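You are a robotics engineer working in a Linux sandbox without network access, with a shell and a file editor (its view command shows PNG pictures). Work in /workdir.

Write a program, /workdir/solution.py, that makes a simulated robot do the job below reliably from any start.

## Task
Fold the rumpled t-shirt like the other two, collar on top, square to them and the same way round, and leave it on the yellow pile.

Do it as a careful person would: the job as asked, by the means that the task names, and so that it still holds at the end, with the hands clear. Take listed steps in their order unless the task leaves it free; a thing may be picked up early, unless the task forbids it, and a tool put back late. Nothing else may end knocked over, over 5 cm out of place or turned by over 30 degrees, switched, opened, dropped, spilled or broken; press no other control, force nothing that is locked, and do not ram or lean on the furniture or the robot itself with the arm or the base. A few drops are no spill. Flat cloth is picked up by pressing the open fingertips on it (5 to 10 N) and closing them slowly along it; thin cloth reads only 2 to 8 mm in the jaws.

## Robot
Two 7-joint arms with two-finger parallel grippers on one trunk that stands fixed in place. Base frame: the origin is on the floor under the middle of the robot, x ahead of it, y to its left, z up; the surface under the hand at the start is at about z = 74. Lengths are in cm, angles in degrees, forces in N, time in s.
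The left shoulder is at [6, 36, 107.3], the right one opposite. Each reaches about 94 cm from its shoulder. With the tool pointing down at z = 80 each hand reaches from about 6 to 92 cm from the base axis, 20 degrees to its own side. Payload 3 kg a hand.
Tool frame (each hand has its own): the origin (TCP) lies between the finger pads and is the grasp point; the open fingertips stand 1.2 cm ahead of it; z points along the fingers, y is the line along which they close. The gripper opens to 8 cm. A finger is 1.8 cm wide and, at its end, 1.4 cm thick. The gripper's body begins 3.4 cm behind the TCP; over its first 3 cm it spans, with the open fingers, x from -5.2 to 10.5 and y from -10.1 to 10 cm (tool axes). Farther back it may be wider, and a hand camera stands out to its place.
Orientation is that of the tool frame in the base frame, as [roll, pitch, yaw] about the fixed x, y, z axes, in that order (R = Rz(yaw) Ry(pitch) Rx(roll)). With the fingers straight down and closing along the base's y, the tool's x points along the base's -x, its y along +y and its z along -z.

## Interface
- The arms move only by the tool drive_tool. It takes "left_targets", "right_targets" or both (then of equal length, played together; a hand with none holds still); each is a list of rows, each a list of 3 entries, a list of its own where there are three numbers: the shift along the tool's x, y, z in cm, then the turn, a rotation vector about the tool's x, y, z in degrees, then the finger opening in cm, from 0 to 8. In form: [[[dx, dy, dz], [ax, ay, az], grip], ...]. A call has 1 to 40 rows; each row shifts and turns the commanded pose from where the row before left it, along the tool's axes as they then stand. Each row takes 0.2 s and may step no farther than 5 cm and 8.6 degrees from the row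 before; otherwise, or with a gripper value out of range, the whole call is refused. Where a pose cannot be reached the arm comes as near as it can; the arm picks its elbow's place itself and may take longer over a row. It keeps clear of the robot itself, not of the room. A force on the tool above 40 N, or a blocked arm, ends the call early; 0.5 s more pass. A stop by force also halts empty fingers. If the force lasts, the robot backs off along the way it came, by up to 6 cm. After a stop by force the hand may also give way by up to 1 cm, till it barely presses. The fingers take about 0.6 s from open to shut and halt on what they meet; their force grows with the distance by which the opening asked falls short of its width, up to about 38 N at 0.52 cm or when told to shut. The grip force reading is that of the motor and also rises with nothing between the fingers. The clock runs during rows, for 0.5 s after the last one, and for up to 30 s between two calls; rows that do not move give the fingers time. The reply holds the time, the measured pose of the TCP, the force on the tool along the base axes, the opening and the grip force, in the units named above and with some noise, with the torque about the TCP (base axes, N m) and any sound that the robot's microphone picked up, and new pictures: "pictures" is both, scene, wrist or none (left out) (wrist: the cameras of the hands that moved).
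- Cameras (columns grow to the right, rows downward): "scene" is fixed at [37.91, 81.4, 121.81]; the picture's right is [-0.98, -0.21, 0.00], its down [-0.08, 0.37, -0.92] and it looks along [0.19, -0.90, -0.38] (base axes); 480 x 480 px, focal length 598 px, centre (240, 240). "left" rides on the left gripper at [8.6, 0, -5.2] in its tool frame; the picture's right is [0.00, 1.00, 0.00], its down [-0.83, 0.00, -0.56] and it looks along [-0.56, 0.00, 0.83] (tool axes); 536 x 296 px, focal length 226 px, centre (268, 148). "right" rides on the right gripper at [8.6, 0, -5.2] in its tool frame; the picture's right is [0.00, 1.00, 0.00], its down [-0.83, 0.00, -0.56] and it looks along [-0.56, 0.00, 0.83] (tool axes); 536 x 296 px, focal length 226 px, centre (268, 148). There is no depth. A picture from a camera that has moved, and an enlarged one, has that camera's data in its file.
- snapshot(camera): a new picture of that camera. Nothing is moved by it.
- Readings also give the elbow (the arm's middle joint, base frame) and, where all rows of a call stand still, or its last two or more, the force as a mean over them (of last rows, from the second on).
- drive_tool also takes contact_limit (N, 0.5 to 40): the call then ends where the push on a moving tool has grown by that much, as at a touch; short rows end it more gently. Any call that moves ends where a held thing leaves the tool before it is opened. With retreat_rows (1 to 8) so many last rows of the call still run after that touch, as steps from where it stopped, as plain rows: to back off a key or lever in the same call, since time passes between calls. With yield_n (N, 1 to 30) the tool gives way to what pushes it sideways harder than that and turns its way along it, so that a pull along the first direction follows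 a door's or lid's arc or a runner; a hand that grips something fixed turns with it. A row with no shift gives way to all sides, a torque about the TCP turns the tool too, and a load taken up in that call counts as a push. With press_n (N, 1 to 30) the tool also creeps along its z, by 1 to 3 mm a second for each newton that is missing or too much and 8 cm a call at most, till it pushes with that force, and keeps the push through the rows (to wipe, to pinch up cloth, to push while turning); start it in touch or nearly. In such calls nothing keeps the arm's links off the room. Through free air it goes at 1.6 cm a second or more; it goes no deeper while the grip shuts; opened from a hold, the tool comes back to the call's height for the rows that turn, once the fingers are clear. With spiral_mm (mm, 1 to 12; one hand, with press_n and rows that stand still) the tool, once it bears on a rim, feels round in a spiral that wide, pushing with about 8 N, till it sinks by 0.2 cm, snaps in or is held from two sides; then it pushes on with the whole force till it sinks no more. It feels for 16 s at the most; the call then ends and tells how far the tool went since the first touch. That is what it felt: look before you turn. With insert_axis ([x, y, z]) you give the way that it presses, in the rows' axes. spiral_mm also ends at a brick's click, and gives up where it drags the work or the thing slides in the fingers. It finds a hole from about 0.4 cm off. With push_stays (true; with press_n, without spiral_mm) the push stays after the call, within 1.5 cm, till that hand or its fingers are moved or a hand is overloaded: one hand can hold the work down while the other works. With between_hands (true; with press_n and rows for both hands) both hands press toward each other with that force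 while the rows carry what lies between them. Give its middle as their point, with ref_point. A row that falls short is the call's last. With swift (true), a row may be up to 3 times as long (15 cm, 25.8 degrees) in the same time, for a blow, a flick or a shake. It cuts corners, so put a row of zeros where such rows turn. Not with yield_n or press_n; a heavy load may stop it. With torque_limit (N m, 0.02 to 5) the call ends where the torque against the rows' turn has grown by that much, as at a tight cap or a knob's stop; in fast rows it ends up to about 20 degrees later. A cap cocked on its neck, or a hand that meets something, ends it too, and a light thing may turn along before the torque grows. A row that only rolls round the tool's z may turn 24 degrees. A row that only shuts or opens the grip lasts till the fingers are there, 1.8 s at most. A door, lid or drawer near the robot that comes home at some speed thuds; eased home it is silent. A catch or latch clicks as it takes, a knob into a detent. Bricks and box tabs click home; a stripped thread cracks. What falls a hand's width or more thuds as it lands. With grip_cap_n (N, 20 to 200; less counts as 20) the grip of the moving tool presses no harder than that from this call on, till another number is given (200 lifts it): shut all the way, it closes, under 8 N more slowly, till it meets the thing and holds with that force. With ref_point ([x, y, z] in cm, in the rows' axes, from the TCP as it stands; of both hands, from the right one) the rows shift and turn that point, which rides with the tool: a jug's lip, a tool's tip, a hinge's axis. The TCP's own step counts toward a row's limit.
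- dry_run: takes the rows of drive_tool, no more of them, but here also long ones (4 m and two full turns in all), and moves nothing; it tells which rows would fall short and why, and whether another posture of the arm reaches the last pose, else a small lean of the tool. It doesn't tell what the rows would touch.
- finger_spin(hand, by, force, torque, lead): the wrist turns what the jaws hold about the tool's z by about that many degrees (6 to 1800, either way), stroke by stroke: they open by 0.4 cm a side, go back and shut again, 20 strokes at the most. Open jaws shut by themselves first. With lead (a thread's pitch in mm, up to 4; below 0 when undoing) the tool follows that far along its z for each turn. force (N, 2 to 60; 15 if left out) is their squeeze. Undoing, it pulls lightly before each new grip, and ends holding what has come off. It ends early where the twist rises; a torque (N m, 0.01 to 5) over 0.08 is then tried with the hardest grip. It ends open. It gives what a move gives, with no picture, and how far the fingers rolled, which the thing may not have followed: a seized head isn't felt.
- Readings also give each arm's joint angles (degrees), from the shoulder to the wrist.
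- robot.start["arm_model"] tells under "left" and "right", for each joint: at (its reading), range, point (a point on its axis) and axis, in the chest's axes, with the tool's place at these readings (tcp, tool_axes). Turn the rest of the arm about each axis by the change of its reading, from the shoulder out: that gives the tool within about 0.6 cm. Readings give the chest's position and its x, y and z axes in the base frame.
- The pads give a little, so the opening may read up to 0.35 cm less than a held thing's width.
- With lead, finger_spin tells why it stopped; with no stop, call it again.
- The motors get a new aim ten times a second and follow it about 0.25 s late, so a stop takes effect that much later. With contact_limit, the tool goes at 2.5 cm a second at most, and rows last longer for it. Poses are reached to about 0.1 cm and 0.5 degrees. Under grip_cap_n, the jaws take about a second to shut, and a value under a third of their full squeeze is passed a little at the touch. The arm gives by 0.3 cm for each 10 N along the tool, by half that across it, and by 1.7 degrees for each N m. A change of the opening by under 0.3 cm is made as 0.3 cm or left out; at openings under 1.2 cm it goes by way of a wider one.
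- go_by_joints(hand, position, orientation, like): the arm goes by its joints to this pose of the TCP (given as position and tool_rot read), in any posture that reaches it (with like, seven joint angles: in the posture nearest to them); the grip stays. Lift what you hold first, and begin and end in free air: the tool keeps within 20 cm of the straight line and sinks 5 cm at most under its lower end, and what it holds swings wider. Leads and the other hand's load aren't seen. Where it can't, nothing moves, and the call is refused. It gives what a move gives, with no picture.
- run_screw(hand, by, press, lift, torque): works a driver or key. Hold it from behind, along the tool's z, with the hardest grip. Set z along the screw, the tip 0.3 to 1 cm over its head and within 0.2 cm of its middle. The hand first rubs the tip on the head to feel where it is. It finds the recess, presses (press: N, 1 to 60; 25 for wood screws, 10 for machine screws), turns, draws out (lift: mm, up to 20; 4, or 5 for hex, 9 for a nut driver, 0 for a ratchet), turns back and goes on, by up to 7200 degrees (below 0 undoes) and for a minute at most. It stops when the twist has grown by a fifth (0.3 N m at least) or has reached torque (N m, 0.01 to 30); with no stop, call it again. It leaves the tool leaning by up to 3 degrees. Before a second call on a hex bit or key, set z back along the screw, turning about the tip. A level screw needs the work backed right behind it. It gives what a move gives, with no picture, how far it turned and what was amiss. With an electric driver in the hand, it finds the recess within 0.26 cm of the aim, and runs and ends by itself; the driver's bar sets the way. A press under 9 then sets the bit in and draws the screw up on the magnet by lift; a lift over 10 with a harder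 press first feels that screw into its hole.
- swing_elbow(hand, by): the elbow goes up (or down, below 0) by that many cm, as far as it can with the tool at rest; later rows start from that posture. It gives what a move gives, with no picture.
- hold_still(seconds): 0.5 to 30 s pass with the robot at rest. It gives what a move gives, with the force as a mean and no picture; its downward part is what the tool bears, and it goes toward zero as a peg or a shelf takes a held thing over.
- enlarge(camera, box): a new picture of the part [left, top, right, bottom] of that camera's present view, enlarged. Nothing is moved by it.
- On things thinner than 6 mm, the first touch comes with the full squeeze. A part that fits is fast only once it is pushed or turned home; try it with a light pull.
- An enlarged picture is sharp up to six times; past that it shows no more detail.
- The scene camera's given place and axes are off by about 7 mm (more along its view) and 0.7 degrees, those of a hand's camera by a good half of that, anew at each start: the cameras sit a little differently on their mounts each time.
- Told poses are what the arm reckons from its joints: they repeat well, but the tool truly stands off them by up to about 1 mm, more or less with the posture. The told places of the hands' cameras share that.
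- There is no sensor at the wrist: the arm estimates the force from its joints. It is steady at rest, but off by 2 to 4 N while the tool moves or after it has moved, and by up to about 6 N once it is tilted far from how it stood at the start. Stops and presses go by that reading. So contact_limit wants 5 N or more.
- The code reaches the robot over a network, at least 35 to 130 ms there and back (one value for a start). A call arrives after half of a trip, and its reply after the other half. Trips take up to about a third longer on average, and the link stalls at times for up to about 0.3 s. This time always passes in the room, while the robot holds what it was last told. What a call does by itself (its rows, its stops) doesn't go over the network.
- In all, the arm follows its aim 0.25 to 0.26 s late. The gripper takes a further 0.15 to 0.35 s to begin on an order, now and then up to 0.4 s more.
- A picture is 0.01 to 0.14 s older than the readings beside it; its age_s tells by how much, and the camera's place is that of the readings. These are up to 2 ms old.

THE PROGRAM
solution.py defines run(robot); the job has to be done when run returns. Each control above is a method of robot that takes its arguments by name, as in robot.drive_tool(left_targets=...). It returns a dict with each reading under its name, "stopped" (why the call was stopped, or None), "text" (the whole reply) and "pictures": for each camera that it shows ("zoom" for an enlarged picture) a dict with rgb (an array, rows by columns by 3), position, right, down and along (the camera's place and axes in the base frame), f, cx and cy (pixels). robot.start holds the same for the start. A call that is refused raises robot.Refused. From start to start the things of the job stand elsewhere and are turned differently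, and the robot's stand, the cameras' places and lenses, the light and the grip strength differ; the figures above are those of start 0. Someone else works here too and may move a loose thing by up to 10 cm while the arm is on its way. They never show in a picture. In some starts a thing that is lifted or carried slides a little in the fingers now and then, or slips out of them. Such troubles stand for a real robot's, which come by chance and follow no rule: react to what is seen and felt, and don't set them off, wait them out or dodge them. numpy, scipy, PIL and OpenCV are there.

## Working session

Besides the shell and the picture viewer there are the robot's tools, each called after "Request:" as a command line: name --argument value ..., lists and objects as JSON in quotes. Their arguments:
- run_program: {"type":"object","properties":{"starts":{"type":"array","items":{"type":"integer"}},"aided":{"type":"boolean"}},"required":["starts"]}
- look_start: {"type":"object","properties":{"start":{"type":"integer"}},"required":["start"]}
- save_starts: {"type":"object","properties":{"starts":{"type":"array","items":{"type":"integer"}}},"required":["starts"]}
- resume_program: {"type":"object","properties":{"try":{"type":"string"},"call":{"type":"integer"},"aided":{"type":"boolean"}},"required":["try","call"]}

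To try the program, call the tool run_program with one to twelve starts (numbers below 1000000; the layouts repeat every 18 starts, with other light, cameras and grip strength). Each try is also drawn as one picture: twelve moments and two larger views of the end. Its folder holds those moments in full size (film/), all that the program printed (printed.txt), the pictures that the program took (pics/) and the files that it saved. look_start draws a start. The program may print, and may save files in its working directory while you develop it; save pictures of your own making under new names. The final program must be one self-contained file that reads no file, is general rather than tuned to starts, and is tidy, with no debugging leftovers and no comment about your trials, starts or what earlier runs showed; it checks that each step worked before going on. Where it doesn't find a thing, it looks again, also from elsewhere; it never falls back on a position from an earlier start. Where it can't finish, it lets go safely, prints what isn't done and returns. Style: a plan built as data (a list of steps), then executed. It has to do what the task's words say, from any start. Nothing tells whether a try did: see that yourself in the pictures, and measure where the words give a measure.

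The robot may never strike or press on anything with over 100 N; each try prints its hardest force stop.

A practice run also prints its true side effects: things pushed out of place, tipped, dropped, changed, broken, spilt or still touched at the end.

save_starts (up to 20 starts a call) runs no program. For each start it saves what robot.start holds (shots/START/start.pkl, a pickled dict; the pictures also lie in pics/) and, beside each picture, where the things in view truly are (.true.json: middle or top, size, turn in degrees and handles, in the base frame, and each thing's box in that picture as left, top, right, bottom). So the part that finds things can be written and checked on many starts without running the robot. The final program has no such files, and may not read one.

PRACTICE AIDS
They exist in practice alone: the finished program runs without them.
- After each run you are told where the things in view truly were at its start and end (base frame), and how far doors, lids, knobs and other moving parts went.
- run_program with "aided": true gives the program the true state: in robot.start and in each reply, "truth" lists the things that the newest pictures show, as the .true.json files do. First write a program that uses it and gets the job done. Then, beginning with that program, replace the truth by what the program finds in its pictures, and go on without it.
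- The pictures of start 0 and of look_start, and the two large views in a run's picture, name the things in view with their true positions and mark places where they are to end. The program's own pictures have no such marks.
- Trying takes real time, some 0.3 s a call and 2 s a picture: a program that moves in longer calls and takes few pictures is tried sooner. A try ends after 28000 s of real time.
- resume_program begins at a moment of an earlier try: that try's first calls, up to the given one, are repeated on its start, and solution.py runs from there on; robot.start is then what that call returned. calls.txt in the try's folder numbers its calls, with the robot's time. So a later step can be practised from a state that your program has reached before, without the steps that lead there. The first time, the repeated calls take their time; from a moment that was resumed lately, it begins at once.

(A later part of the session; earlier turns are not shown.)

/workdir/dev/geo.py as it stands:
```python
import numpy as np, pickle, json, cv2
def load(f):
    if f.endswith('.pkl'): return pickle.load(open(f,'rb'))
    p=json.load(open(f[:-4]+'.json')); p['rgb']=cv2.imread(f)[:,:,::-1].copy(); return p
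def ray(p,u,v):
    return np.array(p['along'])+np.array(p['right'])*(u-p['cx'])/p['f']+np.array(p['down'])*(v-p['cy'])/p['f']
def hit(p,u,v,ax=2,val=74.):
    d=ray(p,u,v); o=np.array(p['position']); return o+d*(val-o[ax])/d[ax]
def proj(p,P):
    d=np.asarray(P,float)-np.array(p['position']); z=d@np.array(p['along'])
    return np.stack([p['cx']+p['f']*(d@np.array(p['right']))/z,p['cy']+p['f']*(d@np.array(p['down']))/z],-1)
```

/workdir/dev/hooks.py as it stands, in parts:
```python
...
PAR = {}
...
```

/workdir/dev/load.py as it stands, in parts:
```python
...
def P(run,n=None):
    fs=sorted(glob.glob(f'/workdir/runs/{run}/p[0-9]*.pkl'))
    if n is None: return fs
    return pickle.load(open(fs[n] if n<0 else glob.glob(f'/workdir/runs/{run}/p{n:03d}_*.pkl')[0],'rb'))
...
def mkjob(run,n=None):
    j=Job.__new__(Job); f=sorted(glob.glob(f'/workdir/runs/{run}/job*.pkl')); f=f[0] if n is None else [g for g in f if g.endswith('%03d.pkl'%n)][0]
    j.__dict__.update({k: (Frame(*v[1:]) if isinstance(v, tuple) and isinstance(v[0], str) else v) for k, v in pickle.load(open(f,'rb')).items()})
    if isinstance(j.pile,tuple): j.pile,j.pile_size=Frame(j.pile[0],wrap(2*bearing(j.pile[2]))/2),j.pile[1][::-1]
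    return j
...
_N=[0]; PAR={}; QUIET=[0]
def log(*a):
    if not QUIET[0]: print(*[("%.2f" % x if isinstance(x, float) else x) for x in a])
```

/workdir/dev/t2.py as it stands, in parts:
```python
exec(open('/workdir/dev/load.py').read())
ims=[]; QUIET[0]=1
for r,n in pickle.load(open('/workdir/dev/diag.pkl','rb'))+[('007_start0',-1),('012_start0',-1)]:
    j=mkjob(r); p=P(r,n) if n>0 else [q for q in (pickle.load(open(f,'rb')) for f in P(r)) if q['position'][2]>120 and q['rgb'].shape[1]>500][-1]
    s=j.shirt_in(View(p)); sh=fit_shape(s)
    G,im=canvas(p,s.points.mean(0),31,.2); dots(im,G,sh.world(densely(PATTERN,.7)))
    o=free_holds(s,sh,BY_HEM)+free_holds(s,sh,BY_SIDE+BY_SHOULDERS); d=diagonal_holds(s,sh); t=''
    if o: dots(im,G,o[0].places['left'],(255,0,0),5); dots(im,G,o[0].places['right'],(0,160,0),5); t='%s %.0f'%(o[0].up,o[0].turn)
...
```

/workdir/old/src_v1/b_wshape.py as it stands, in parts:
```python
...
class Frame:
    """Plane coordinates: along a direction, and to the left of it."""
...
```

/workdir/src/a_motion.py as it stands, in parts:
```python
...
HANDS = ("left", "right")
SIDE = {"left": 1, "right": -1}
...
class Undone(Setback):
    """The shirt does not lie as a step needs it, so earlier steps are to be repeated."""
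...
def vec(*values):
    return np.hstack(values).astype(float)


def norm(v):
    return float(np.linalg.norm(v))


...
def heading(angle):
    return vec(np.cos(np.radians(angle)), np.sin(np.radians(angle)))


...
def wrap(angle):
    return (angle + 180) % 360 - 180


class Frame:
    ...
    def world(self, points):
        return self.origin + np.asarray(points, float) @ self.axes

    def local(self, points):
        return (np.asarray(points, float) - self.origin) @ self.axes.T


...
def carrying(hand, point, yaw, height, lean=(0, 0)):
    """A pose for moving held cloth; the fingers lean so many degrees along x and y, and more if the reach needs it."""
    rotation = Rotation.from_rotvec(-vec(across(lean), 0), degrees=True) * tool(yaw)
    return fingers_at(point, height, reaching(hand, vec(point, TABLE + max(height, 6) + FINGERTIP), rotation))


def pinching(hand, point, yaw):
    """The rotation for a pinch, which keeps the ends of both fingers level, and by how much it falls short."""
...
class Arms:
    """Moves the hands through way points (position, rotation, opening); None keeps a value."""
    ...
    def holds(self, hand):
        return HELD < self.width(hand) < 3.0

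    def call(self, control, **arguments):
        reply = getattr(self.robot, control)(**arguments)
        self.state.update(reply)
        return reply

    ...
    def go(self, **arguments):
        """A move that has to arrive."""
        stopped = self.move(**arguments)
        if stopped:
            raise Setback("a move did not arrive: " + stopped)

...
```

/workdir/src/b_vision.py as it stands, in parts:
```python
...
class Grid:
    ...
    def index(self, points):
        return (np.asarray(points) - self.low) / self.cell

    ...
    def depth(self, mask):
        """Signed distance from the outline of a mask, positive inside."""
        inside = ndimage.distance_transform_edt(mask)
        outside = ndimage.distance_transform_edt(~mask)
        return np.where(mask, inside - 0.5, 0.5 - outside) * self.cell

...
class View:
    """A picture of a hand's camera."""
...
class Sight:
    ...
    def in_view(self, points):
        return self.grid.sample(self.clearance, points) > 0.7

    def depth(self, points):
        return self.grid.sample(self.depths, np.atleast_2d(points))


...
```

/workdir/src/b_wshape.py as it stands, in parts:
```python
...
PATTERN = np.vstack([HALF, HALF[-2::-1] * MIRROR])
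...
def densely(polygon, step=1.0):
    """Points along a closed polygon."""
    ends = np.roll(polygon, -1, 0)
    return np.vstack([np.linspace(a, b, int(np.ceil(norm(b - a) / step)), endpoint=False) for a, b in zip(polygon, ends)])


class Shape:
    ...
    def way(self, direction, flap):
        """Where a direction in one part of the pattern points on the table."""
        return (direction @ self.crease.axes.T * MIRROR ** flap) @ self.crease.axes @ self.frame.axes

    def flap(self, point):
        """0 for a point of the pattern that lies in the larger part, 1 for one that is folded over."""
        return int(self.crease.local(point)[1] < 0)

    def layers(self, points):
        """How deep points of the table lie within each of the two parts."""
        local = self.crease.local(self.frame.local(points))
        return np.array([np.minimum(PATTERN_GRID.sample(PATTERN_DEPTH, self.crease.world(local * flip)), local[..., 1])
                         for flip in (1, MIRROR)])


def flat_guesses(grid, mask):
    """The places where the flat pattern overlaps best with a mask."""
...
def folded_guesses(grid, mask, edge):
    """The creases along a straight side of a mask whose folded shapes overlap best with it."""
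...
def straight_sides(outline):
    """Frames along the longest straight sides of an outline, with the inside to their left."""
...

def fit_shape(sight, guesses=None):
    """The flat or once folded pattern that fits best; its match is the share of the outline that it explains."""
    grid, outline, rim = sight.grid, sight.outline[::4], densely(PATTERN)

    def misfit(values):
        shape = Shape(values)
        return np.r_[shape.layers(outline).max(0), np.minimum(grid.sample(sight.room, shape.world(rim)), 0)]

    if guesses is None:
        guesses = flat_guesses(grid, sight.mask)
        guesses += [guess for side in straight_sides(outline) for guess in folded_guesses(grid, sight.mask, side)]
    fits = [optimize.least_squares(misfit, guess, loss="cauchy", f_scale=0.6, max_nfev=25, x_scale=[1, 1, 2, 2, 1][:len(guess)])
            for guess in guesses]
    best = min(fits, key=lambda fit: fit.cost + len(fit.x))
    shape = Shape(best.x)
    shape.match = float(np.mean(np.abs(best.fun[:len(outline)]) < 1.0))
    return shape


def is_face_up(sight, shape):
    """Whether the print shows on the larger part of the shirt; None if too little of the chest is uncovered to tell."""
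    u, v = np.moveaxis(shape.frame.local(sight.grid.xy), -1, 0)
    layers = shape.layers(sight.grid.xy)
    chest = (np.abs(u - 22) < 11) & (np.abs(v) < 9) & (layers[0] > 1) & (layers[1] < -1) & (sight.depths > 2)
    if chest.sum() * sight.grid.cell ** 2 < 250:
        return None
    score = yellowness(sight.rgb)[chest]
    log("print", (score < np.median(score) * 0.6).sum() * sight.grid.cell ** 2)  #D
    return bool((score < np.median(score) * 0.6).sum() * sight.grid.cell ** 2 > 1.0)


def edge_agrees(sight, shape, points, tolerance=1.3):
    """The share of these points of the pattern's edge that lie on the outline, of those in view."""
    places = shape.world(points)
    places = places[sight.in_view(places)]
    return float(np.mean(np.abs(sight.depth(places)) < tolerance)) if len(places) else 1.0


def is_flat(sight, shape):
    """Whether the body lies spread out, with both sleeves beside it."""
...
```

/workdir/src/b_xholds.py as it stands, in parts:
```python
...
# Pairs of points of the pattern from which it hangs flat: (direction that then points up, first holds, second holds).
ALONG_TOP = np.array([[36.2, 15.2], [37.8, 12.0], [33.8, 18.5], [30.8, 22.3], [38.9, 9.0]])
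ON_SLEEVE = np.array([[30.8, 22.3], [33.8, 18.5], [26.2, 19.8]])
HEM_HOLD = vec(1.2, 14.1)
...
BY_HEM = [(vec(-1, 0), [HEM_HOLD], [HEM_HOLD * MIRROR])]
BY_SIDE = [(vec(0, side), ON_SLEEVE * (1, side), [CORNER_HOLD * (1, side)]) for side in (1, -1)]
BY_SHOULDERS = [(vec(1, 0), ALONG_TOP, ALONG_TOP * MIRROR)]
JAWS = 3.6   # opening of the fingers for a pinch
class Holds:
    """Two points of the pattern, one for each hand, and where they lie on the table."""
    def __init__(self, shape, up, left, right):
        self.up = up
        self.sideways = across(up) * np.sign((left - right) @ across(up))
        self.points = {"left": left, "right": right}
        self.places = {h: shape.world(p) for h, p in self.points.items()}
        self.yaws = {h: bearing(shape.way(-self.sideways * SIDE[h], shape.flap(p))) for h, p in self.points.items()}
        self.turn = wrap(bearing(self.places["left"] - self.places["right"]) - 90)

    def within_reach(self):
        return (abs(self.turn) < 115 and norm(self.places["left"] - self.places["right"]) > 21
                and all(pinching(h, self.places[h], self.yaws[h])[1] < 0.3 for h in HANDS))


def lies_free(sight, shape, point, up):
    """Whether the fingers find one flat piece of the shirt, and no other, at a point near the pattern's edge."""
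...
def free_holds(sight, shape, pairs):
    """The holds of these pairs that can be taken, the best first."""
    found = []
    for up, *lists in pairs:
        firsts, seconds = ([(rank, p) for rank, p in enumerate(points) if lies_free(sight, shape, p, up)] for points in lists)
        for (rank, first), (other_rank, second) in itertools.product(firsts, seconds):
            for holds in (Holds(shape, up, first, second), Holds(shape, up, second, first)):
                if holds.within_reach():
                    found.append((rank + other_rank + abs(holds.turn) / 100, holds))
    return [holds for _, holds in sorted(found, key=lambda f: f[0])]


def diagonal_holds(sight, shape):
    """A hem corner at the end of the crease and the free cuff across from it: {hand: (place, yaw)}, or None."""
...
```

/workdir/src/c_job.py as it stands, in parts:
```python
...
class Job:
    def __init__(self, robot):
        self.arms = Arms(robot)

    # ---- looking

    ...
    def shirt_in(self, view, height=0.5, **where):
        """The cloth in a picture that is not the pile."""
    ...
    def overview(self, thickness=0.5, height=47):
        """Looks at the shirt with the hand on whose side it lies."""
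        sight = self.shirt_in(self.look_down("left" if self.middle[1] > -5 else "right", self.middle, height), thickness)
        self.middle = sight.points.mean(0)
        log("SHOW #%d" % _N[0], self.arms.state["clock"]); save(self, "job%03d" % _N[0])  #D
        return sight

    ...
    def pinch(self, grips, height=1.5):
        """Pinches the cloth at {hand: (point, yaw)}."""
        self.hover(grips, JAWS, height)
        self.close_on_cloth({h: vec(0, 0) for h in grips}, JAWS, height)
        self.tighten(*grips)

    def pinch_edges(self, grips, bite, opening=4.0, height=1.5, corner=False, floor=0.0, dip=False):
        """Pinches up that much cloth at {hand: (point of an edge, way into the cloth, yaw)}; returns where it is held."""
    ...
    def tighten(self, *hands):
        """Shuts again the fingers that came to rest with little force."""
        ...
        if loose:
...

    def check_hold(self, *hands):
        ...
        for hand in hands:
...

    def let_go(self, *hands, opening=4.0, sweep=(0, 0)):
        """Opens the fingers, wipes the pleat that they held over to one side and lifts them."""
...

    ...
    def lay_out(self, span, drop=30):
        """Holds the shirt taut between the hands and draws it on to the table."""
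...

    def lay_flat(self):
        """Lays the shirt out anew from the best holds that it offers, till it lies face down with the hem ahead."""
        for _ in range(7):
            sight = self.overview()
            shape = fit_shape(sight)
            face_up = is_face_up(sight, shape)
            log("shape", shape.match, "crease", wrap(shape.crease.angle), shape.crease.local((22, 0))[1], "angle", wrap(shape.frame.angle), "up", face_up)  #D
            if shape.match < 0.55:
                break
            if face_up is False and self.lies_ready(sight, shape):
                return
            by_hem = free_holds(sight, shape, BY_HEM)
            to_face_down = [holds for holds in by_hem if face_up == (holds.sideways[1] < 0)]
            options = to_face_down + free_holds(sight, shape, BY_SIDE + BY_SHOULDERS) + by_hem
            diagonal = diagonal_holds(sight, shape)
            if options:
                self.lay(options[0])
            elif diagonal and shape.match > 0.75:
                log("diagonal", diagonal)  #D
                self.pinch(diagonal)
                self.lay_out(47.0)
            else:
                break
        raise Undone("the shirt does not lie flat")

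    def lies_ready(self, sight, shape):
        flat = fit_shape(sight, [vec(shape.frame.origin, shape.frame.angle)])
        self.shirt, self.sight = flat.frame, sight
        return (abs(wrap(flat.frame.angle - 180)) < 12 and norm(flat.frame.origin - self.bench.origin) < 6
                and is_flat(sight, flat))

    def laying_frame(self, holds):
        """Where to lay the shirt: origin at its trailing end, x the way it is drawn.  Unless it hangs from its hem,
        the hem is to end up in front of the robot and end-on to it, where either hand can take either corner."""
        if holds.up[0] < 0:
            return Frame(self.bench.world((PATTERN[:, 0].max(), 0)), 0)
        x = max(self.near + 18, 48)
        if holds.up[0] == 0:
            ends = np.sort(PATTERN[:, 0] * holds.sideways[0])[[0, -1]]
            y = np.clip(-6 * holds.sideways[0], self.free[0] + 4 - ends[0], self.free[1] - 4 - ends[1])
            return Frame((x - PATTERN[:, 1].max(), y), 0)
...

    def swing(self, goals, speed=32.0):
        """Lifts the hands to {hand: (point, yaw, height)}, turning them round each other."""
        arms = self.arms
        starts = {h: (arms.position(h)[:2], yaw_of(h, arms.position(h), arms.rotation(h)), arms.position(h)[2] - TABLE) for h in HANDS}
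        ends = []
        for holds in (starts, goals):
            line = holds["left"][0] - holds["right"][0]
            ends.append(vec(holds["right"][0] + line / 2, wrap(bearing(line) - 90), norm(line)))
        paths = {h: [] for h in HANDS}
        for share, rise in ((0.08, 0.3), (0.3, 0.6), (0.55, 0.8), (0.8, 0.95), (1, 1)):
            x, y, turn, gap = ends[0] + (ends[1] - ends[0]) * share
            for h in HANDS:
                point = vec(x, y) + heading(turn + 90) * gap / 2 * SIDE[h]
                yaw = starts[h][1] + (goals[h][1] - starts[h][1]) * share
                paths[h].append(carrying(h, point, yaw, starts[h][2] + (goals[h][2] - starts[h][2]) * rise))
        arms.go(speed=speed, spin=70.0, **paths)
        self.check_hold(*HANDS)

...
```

```bash
cd /workdir && cat > dev/t3.py <<'EOF'
exec(open('/workdir/dev/load.py').read())
ims=[]; QUIET[0]=1
for r,n in pickle.load(open('/workdir/dev/diag.pkl','rb'))+[('007_start0',-1),('012_start0',-1)]:
    j=mkjob(r); p=P(r,n) if n>0 else [q for q in (pickle.load(open(f,'rb')) for f in P(r)) if q['position'][2]>120 and q['rgb'].shape[1]>500][-1]
    s=j.shirt_in(View(p)); sh=fit_shape(s)
    print(r,n,'match %.2f'%sh.match)
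    if sh.match<.6: continue
    rim=densely(PATTERN)
    for up_,*lists in BY_HEM+BY_SIDE+BY_SHOULDERS:
        out=[]
        for L in lists:
            o=[]
            for point in L:
                fingers = sh.world(point + np.outer(np.linspace(-0.7, 0.7, 5) * JAWS, up_))
                c=[abs(sh.crease.local(point)[1]) > 3.5, s.in_view(fingers).all(), sh.layers(fingers)[1 - sh.flap(point)].max() < -0.3, s.depth(fingers[2])[0] > 0.3, edge_agrees(s, sh, rim[np.linalg.norm(rim - point, axis=1) < 3.5], 1.6) > 0.6]
                o.append(''.join(k for k,v in zip('cvlde',c) if not v) or 'OK')
            out.append(','.join(o))
        print('   ',up_,' | '.join(out))
        firsts, seconds = ([p for p in points if lies_free(s, sh, p, up_)] for points in lists)
        for a,b in itertools.product(firsts[:1],seconds[:1]):
            for h in (Holds(sh,up_,a,b),Holds(sh,up_,b,a)):
                print('        turn %.0f'%h.turn, {k:(h.places[k],round(h.yaws[k]),round(pinching(k,h.places[k],h.yaws[k])[1],1)) for k in HANDS})
EOF
python3 dev/t3.py; python3 dev/t2.py
```

```text
007_start0 41 match 0.93
    [-1.  0.] le | cl
    [0. 1.] ld,cl,le | le
    [ 0. -1.] OK,OK,OK | cl
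    [1. 0.] cl,l,cl,ld,l | OK,OK,OK,OK,OK
007_start1 41 match 0.91
    [-1.  0.] le | cl
    [0. 1.] ld,l,le | le
    [ 0. -1.] l,OK,l | cl
    [1. 0.] cl,cle,l,ld,le | OK,OK,l,OK,OK
007_start10 41 match 0.96
    [-1.  0.] cl | l
    [0. 1.] l,OK,le | cl
    [ 0. -1.] lde,l,le | le
    [1. 0.] OK,OK,l,l,OK | cl,cl,l,de,le
007_start11 41 match 0.92
    [-1.  0.] cl | le
    [0. 1.] OK,OK,OK | cl
    [ 0. -1.] ld,cl,le | le
    [1. 0.] OK,OK,OK,OK,OK | l,l,cl,ld,l
007_start14 41 match 0.95
    [-1.  0.] OK | cld
    [0. 1.] OK,OK,OK | OK
        turn -14 {'left': (array([44.5, 38.9]), -118, -39.0), 'right': (array([37.6,  9.9]), 62, -22.7)}
        turn 166 {'left': (array([37.6,  9.9]), 62, -36.9), 'right': (array([44.5, 38.9]), -118, -0.3)}
    [ 0. -1.] l,l,le | cl
    [1. 0.] OK,OK,OK,OK,cl | l,l,l,l,le
007_start15 41 match 0.98
    [-1.  0.] cl | le
    [0. 1.] OK,OK,OK | cl
    [ 0. -1.] ld,cl,le | le
    [1. 0.] OK,OK,OK,OK,OK | cl,l,cl,ld,l
007_start3 41 match 0.60
    [-1.  0.] le | cl
    [0. 1.] vlde,vld,le | le
    [ 0. -1.] l,OK,le | cl
    [1. 0.] cvld,cvld,vld,vde,vl | OK,OK,l,l,OK
007_start5 41 match 0.67
    [-1.  0.] cvld | l
    [0. 1.] de,de,l | cvld
    [ 0. -1.] lde,l,le | l
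    [1. 0.] de,de,de,de,de | cl,cl,l,lde,l
007_start7 41 match 0.84
    [-1.  0.] vlde | vld
    [0. 1.] l,l,le | vlde
    [ 0. -1.] OK,l,OK | vd
    [1. 0.] l,l,l,l,l | l,l,l,OK,l
007_start8 41 match 0.89
    [-1.  0.] cl | le
    [0. 1.] l,OK,l | cld
    [ 0. -1.] l,l,le | le
    [1. 0.] OK,OK,l,l,OK | cl,cl,l,OK,le
        turn 150 {'left': (array([56.4, 17.9]), 40, -24.8), 'right': (array([68.2, 37.8]), -39, 17.9)}
        turn -30 {'left': (array([68.2, 37.8]), -39, -16.4), 'right': (array([56.4, 17.9]), 40, -5.0)}
011_start0 33 match 0.65
    [-1.  0.] lde | lde
    [0. 1.] lde,l,l | lde
    [ 0. -1.] lde,l,l | lde
    [1. 0.] l,l,l,lde,l | l,l,l,lde,l
011_start1 34 match 0.80
    [-1.  0.] cl | le
    [0. 1.] OK,OK,OK | cl
    [ 0. -1.] lde,cl,le | le
    [1. 0.] OK,OK,OK,OK,OK | cl,l,cl,lde,l
011_start10 34 match 0.77
    [-1.  0.] le | cl
    [0. 1.] lde,cl,le | le
    [ 0. -1.] de,OK,OK | cl
    [1. 0.] cl,l,cl,lde,l | OK,OK,OK,de,OK
011_start11 34 match 0.92
    [-1.  0.] cld | le
    [0. 1.] OK,OK,OK | cld
    [ 0. -1.] l,cl,le | le
    [1. 0.] OK,OK,OK,OK,OK | l,l,cl,l,OK
        turn 143 {'left': (array([56.9,  6. ]), 47, -19.5), 'right': (array([71.4, 25.6]), -133, 2.2)}
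        turn -37 {'left': (array([71.4, 25.6]), -133, -12.4), 'right': (array([56.9,  6. ]), 47, -12.7)}
011_start14 34 match 0.94
    [-1.  0.] lde | cl
    [0. 1.] OK,l,l | lde
    [ 0. -1.] ld,l,le | cld
    [1. 0.] l,cl,OK,OK,cle | l,l,l,ld,l
011_start15 32 match 0.69
    [-1.  0.] cl | le
    [0. 1.] OK,OK,l | cl
    [ 0. -1.] lde,l,le | le
    [1. 0.] OK,OK,OK,OK,OK | cvlde,cld,l,de,l
011_start16 34 match 0.93
    [-1.  0.] lde | cl
    [0. 1.] OK,l,l | lde
    [ 0. -1.] ld,OK,le | cl
    [1. 0.] l,cl,OK,OK,cle | OK,OK,l,ld,OK
        turn -35 {'left': (array([58.5, 21.3]), -35, -23.9), 'right': (array([46.4,  3.8]), 35, -21.7)}
        turn 145 {'left': (array([46.4,  3.8]), 35, -26.7), 'right': (array([58.5, 21.3]), -35, -1.1)}
011_start2 34 match 0.92
    [-1.  0.] ld | cl
    [0. 1.] l,l,le | lde
    [ 0. -1.] de,OK,le | cvl
    [1. 0.] cl,cl,l,OK,le | OK,OK,OK,lde,OK
        turn -30 {'left': (array([60.5, 21.3]), -35, -22.0), 'right': (array([50.,  3.]), 38, -19.8)}
        turn 150 {'left': (array([50.,  3.]), 38, -23.4), 'right': (array([60.5, 21.3]), -35, -0.0)}
011_start4 33 match 0.94
    [-1.  0.] le | cl
    [0. 1.] ld,cl,le | le
    [ 0. -1.] OK,OK,OK | cld
    [1. 0.] l,l,cl,ld,OK | OK,OK,OK,OK,OK
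        turn -36 {'left': (array([65.1, 19.6]), -132, -17.2), 'right': (array([50.8, -0.1]), 48, -21.1)}
        turn 144 {'left': (array([50.8, -0.1]), 48, -20.9), 'right': (array([65.1, 19.6]), -132, -0.8)}
011_start6 34 match 0.84
    [-1.  0.] l | cl
    [0. 1.] l,l,le | l
    [ 0. -1.] l,OK,le | cld
    [1. 0.] cl,cld,l,OK,le | l,OK,l,l,OK
        turn -29 {'left': (array([58.1, 43.7]), -39, -25.7), 'right': (array([49.5, 28. ]), 38, -1.5)}
        turn 151 {'left': (array([49.5, 28. ]), 38, -33.8), 'right': (array([58.1, 43.7]), -39, 16.2)}
011_start8 32 match 0.60
    [-1.  0.] cvl | le
    [0. 1.] OK,OK,l | cvl
    [ 0. -1.] l,vlde,le | le
    [1. 0.] OK,OK,OK,OK,OK | cvld,cvlde,vlde,l,lde
011_start9 34 match 0.80
    [-1.  0.] l | l
    [0. 1.] l,l,le | l
    [ 0. -1.] l,l,l | l
    [1. 0.] l,l,l,l,l | l,l,l,l,l
007_start0 -1 match 0.93
    [-1.  0.] le | cl
    [0. 1.] ld,cl,le | le
    [ 0. -1.] OK,OK,OK | cl
    [1. 0.] cl,l,cl,ld,l | OK,OK,OK,OK,OK
012_start0 -1 match 0.94
    [-1.  0.] OK | c
    [0. 1.] OK,OK,OK | OK
        turn 107 {'left': (array([ 45.5, -10.4]), 2, -17.6), 'right': (array([74. , -1.8]), -178, -2.7)}
        turn -73 {'left': (array([74. , -1.8]), -178, -1.1), 'right': (array([ 45.5, -10.4]), 2, -31.1)}
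    [ 0. -1.] le,cle,cl | cl
    [1. 0.] OK,OK,OK,OK,OK | cl,OK,cle,le,OK
        turn -175 {'left': (array([39.8, -3.5]), 92, 99.0), 'right': (array([37.3, 23.6]), -88, 99.0)}
        turn 5 {'left': (array([37.3, 23.6]), -88, -43.7), 'right': (array([39.8, -3.5]), 92, -31.2)}
```

View /workdir/view/m.png

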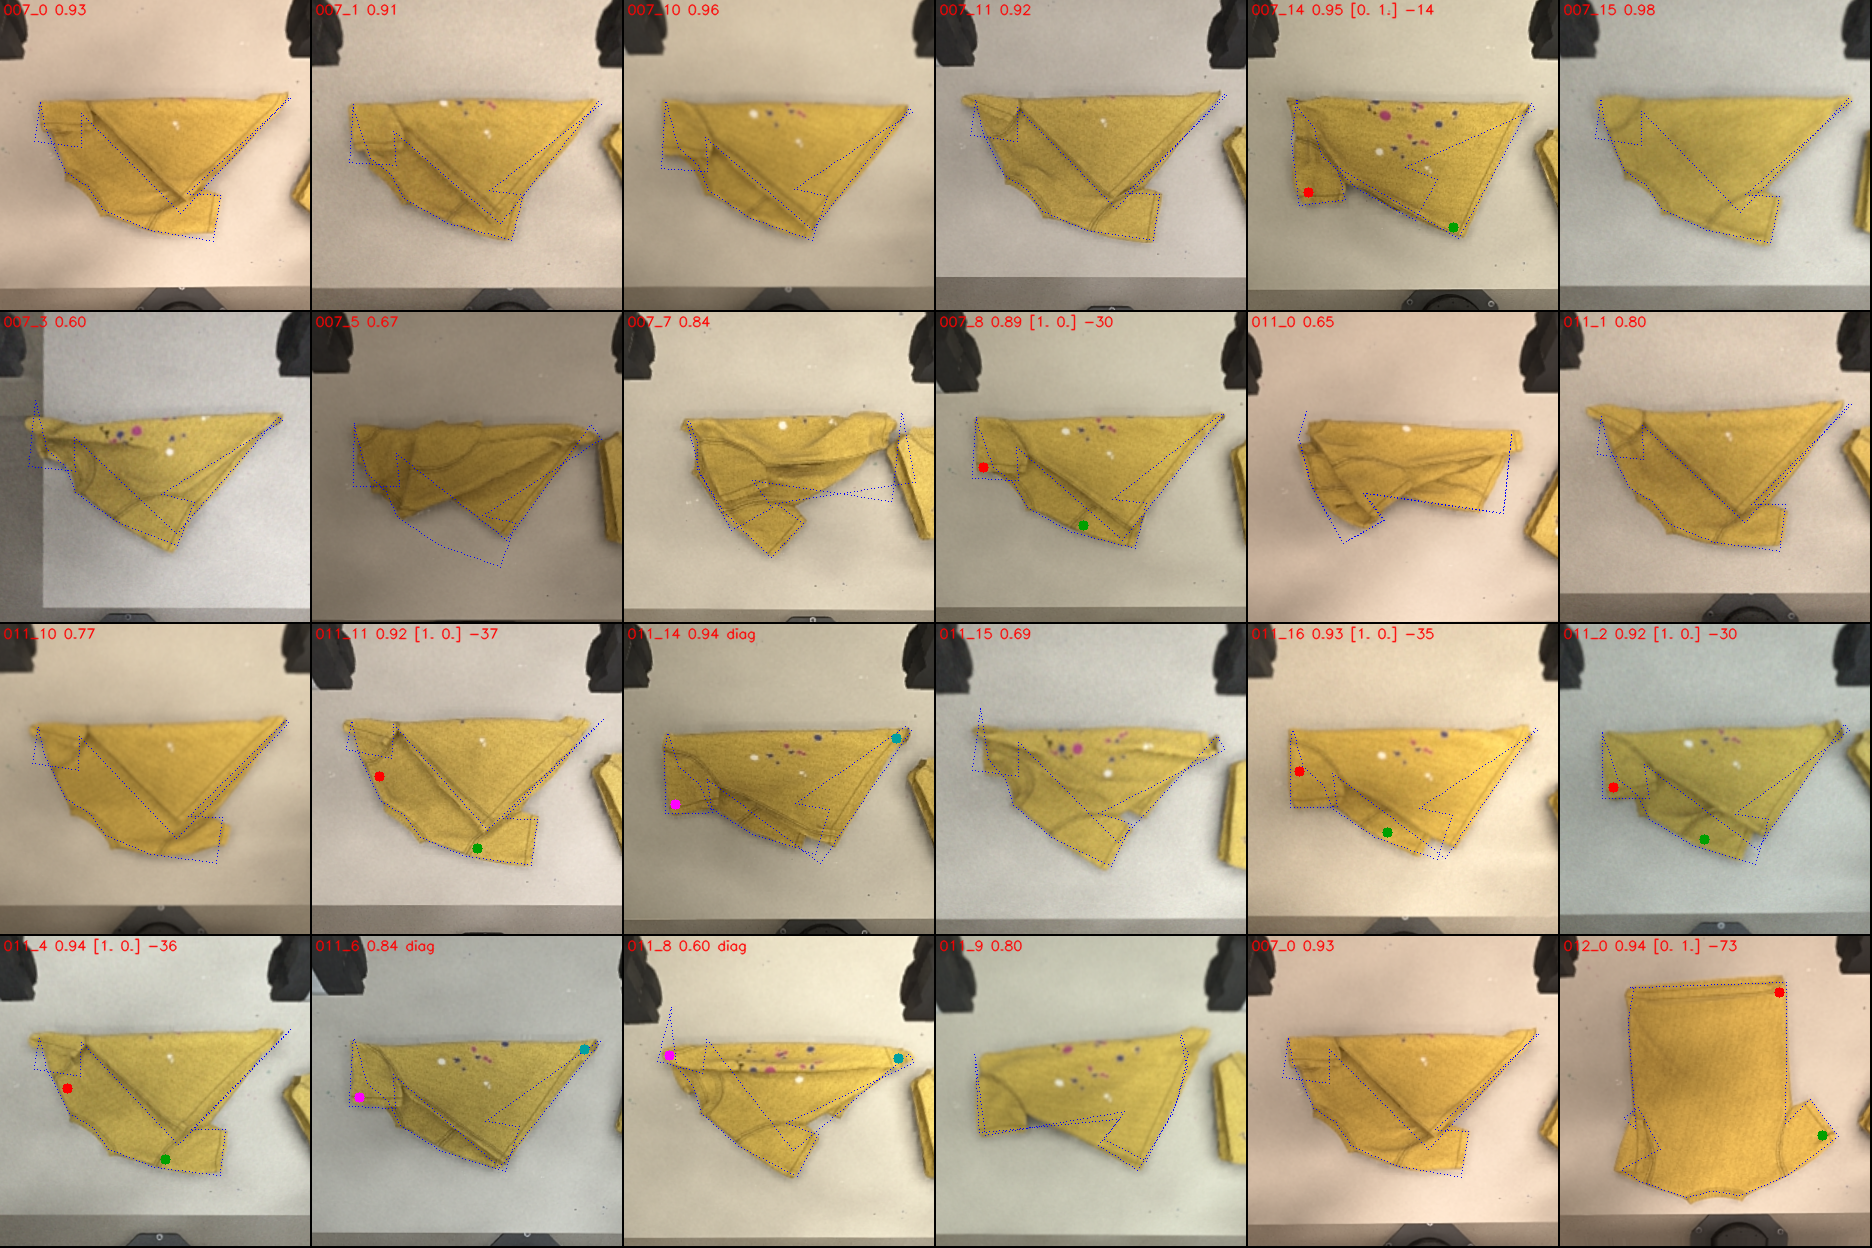

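```bash
cd /workdir && python3 - <<'EOF'
import re
p='src/b_xholds.py'; s=open(p).read()
s=s.replace("ALONG_TOP = np.array([[36.2, 15.2], [37.8, 12.0], [33.8, 18.5], [30.8, 22.3], [38.9, 9.0]])",
"ALONG_TOP = np.array([[36.2, 15.2], [37.2, 13.4], [35.0, 16.9], [37.9, 11.8], [33.8, 18.5], [38.5, 10.2], [32.3, 20.4],\n                      [30.8, 22.3], [39.1, 8.6], [39.7, 7.0]])")
s=s.replace("""        self.turn = wrap(""","""        self.ways = {h: shape.way(-up, shape.flap(p)) for h, p in self.points.items()}
        self.turn = wrap(""")
s=s.replace("""    def within_reach(self):
        return (abs(self.turn) < 115 and norm(self.places["left"] - self.places["right"]) > 21""","""    def within_reach(self):
        return (abs(self.turn) < 115 and norm(self.places["left"] - self.places["right"]) > 19""")
s=s.replace("np.linspace(-0.7, 0.7, 5) * JAWS","np.linspace(-0.6, 0.6, 5) * JAWS")
s=s.replace("found.append((rank + other_rank + abs(holds.turn) / 100, holds))","found.append((rank + other_rank + abs(holds.turn) / 20, holds))")
open(p,'w').write(s)
p='src/b_wshape.py'; s=open(p).read()
s=s.replace('''    if guesses is None:
        guesses = flat_guesses(grid, sight.mask)
        guesses += [guess for side in straight_sides(outline) for guess in folded_guesses(grid, sight.mask, side)]
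''','')
s=s.replace('''def fit_shape(sight, guesses=None):
    """The flat or once folded pattern that fits best; its match is the share of the outline that it explains."""''','''def fit_shape(sight, guesses):
    """The shape that fits best, starting from some guesses; its match is the share of the outline that it explains."""''')
s=s.replace("key=lambda fit: fit.cost + len(fit.x))","key=lambda fit: fit.cost)")
s=s.replace('''def is_face_up(''','''def find_shape(sight):
    """How the shirt lies: flat, or else folded over once."""
    flat = fit_shape(sight, flat_guesses(sight.grid, sight.mask))
    guesses = [guess for side in straight_sides(sight.outline) for guess in folded_guesses(sight.grid, sight.mask, side)]
    if flat.match > 0.72 or not guesses:
        return flat
    return max(flat, fit_shape(sight, guesses), key=lambda shape: shape.match)


def is_face_up(''')
open(p,'w').write(s)
p='src/c_job.py'; s=open(p).read()
a=s.index("    def lay_flat(self):"); b=s.index("    def swing(self")
s=s[:a]+'''    def lay_flat(self):
        """Lays the shirt out anew from the best holds that it offers, till it lies face down with the hem ahead."""
        for _ in range(7):
            sight = self.overview()
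            shape = find_shape(sight)
            face_up = is_face_up(sight, shape)
            log("shape", shape.match, "crease", wrap(shape.crease.angle), shape.crease.local((22, 0))[1], "angle", wrap(shape.frame.angle), "up", face_up)  #D
            if shape.match < 0.55:
                break
            if face_up is False and self.lies_ready(sight, shape):
                return
            if self.arms.state["clock"] > PAR["until"]: raise Undone("time")  #D
            by_hem, by_shoulders, by_side = (free_holds(sight, shape, pairs) for pairs in (BY_HEM, BY_SHOULDERS, BY_SIDE))
            # The shirt ends face down if the left hand holds the wearer's right side; else it needs turning round.
            straight = [holds for holds in by_hem + by_shoulders if face_up in (None, holds.sideways[1] > 0)]
            diagonal = diagonal_holds(sight, shape)
            if straight or by_side:
                self.lay((straight + by_side)[0], turn=False)
            elif by_shoulders or by_hem:
                self.lay((by_shoulders + by_hem)[0], turn=True)
            elif diagonal and shape.match > 0.75:
                log("diagonal", diagonal)  #D
                self.pinch(diagonal)
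                self.lay_out(47.0)
            else:
                break
        raise Undone("the shirt does not lie flat")

    def lies_ready(self, sight, shape):
        flat = fit_shape(sight, [vec(shape.frame.origin, shape.frame.angle)])
        self.shirt, self.sight = flat.frame, sight
        return (abs(wrap(flat.frame.angle - 180)) < 12 and norm(flat.frame.origin - self.bench.origin) < 6
                and is_flat(sight, flat))

    def laying_frame(self, holds, turn):
        """Where to lay the shirt: origin at its trailing end, x the way it is drawn.  If it is to lie crosswise,
        one end comes in front of the robot, where either hand can take either corner."""
        x = max(self.near + 18, 48)
        if turn and sum(self.free) > 0:
            return Frame((x, max(self.free[0] + 6, -8)), 90)
        if turn:
            return Frame((x, min(self.free[1] - 6, 8)), -90)
        if holds.up[0] < 0:
            return Frame(self.bench.world((PATTERN[:, 0].max(), 0)), 0)
        if holds.up[0] > 0:
            return Frame((max(self.near + 3, 36), self.bench.origin[1]), 0)
        ends = np.sort(PATTERN[:, 0] * holds.sideways[0])[[0, -1]]
        y = np.clip(-6 * holds.sideways[0], self.free[0] + 4 - ends[0], self.free[1] - 4 - ends[1])
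        return Frame((x - PATTERN[:, 1].max(), y), 0)

    def lay(self, holds, turn):
        """Hangs the shirt from two holds and draws it on to the table, ahead or, after a quarter turn, sideways."""
        arms, up, frame = self.arms, holds.up, self.laying_frame(holds, turn)
        log("lay", up, holds.points, holds.places, holds.yaws, "turn", holds.turn, "to", frame.origin, frame.angle)  #D
        beside = {h: holds.points[h] @ holds.sideways + 0.4 * SIDE[h] for h in HANDS}
        if up[0] < 0:
            self.pinch_edges({h: (holds.places[h] - HEM_HOLD[0] * holds.ways[h], holds.ways[h], holds.yaws[h]) for h in HANDS}, 2.8)
            self.tighten(*HANDS)
        else:
            self.pinch({h: (holds.places[h], holds.yaws[h]) for h in HANDS})
        facing = turn * np.copysign(90, holds.turn)
        mirror = np.sign(heading(facing + 90) @ frame.axes[1])
        drops = {h: holds.points[h] @ up - (PATTERN @ up).min() - 1.6 for h in HANDS}

        def place(hand, along):
            return frame.world((along, mirror * beside[hand])), facing - 90 * SIDE[hand]

        first = -5 if turn else max(-5, 26 - frame.origin[0])
        self.swing({h: (*place(h, first), drops[h] + 4) for h in HANDS})
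        arms.call("snapshot", camera="scene"); log("PEEK #%d" % _N[0], "hang")  #D
        arms.go(**{h: [carrying(h, *place(h, along), height)
                       for along, height in ((first + 2, drops[h] - 1), (drops[h] - 7, 5), (drops[h], 1.5))] for h in HANDS})
        self.middle = frame.world((np.ptp(PATTERN @ up) / 2, mirror * np.mean(list(beside.values()))))
        self.check_hold(*HANDS)
        self.let_go(*HANDS, sweep=frame.axes[0] * 2.5)

'''+s[b:]
s=s.replace("""        self.arms = Arms(robot)
""","""        self.arms = Arms(robot)
        self.sight = None
""")
open(p,'w').write(s)
EOF
sed -i 's/fit_shape(s)/find_shape(s)/; s/free_holds(s,sh,BY_SIDE+BY_SHOULDERS)/free_holds(s,sh,BY_SHOULDERS)+free_holds(s,sh,BY_SIDE)/' dev/t2.py; time python3 dev/t2.py; grep -n "lay\b\|hold\|touch" runs/012_start0/log.txt | head -20; cat dev/e6.py dev/e7.py | head -60
```

```text
1:   touch #3 t 82.60 l [44.4, 18.82, 75.53] Fz0.9 w4.0 g0.3 r [45.02, -10.0, 75.51] Fz3.2 w4.0 g0.2
2:   hold #4 t 85.80 l [44.39, 18.83, 76.81] Fz0.0 w0.25 g38.3 r [45.19, -9.98, 76.8] Fz-0.1 w0.34 g37.8
15:   hold #18 t 102.00 l [73.0, 27.13, 77.28] Fz0.9 w0.25 g38.4 r [72.84, -2.88, 77.21] Fz-0.5 w0.34 g37.5
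def run(robot):
    PAR.update(press=0.2)
    job = resume(robot, '007_start0'); a = job.arms
    try:
        grips = {'left': (vec(44.7, 19.0), -90), 'right': (vec(45.2, -10.0), 90)}
        job.pinch(grips)
        for h in HANDS: peek(job, h)
        def both(x, z, span, yc=12): return {h: job.grip_pose(h, vec(x, yc + SIDE[h]*span/2), -90*SIDE[h], z) for h in HANDS}
        def path(*s): return {h: [q[h] for q in s] for h in HANDS}
        a.go(speed=35.0, spin=70.0, **path(both(42, 22, 28, 6), both(27, 45, 27)))
        for span in (27, 29, 30.5, 32):
            a.go(**both(27, 45, span)); a.call('hold_still', seconds=0.5)
            log(span, a.state['left_force'], a.state['right_force'], a.width('left'), a.width('right'), a.position('left')[1]-a.position('right')[1])
            if a.state['right_force'][1] - a.state['left_force'][1] > 12: break
        for h in HANDS: peek(job, h)
        a.go(**path(both(27, 42, 29.5), both(29, 37, 29.5), both(66, 5, 29.5), both(73, 2.0, 29.5)))
        job.check_hold(*HANDS)
        for h in HANDS: peek(job, h)
        job.let_go(*HANDS, sweep=(2.5, 0))
        job.middle = vec(54, 12); show(job); save(job)
    except Exception as e:
        log(traceback.format_exc()); extra_look(job)
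    print(open('log.txt').read()[-2500:])
def run(robot):
    PAR.update(press=0.2, loss=1.0, lean=15.0, sweep=3.0, far='left')
    job = resume(robot, '012_start0'); a = job.arms
    try:
        grid, rgb, mask, seen = job.shirt_in(View(robot.start['pictures']['left']), height=TABLE + 0.6)
        shape = fit_shape(grid, mask); frame = shape.frame
        side_fold(job, grid, mask, frame, 1, 2.2, 1.4)
        side_fold(job, grid, mask, frame, -1, 2.9, 1.7)
        show(job); save(job); peek(job, 'scene')
    except Exception as e:
        log(traceback.format_exc()); extra_look(job)
    print(''.join(l for l in open('log.txt') if 'TRUE' not in l)[-2500:])
real	0m28.242s
user	0m27.964s
sys	0m0.295s
```

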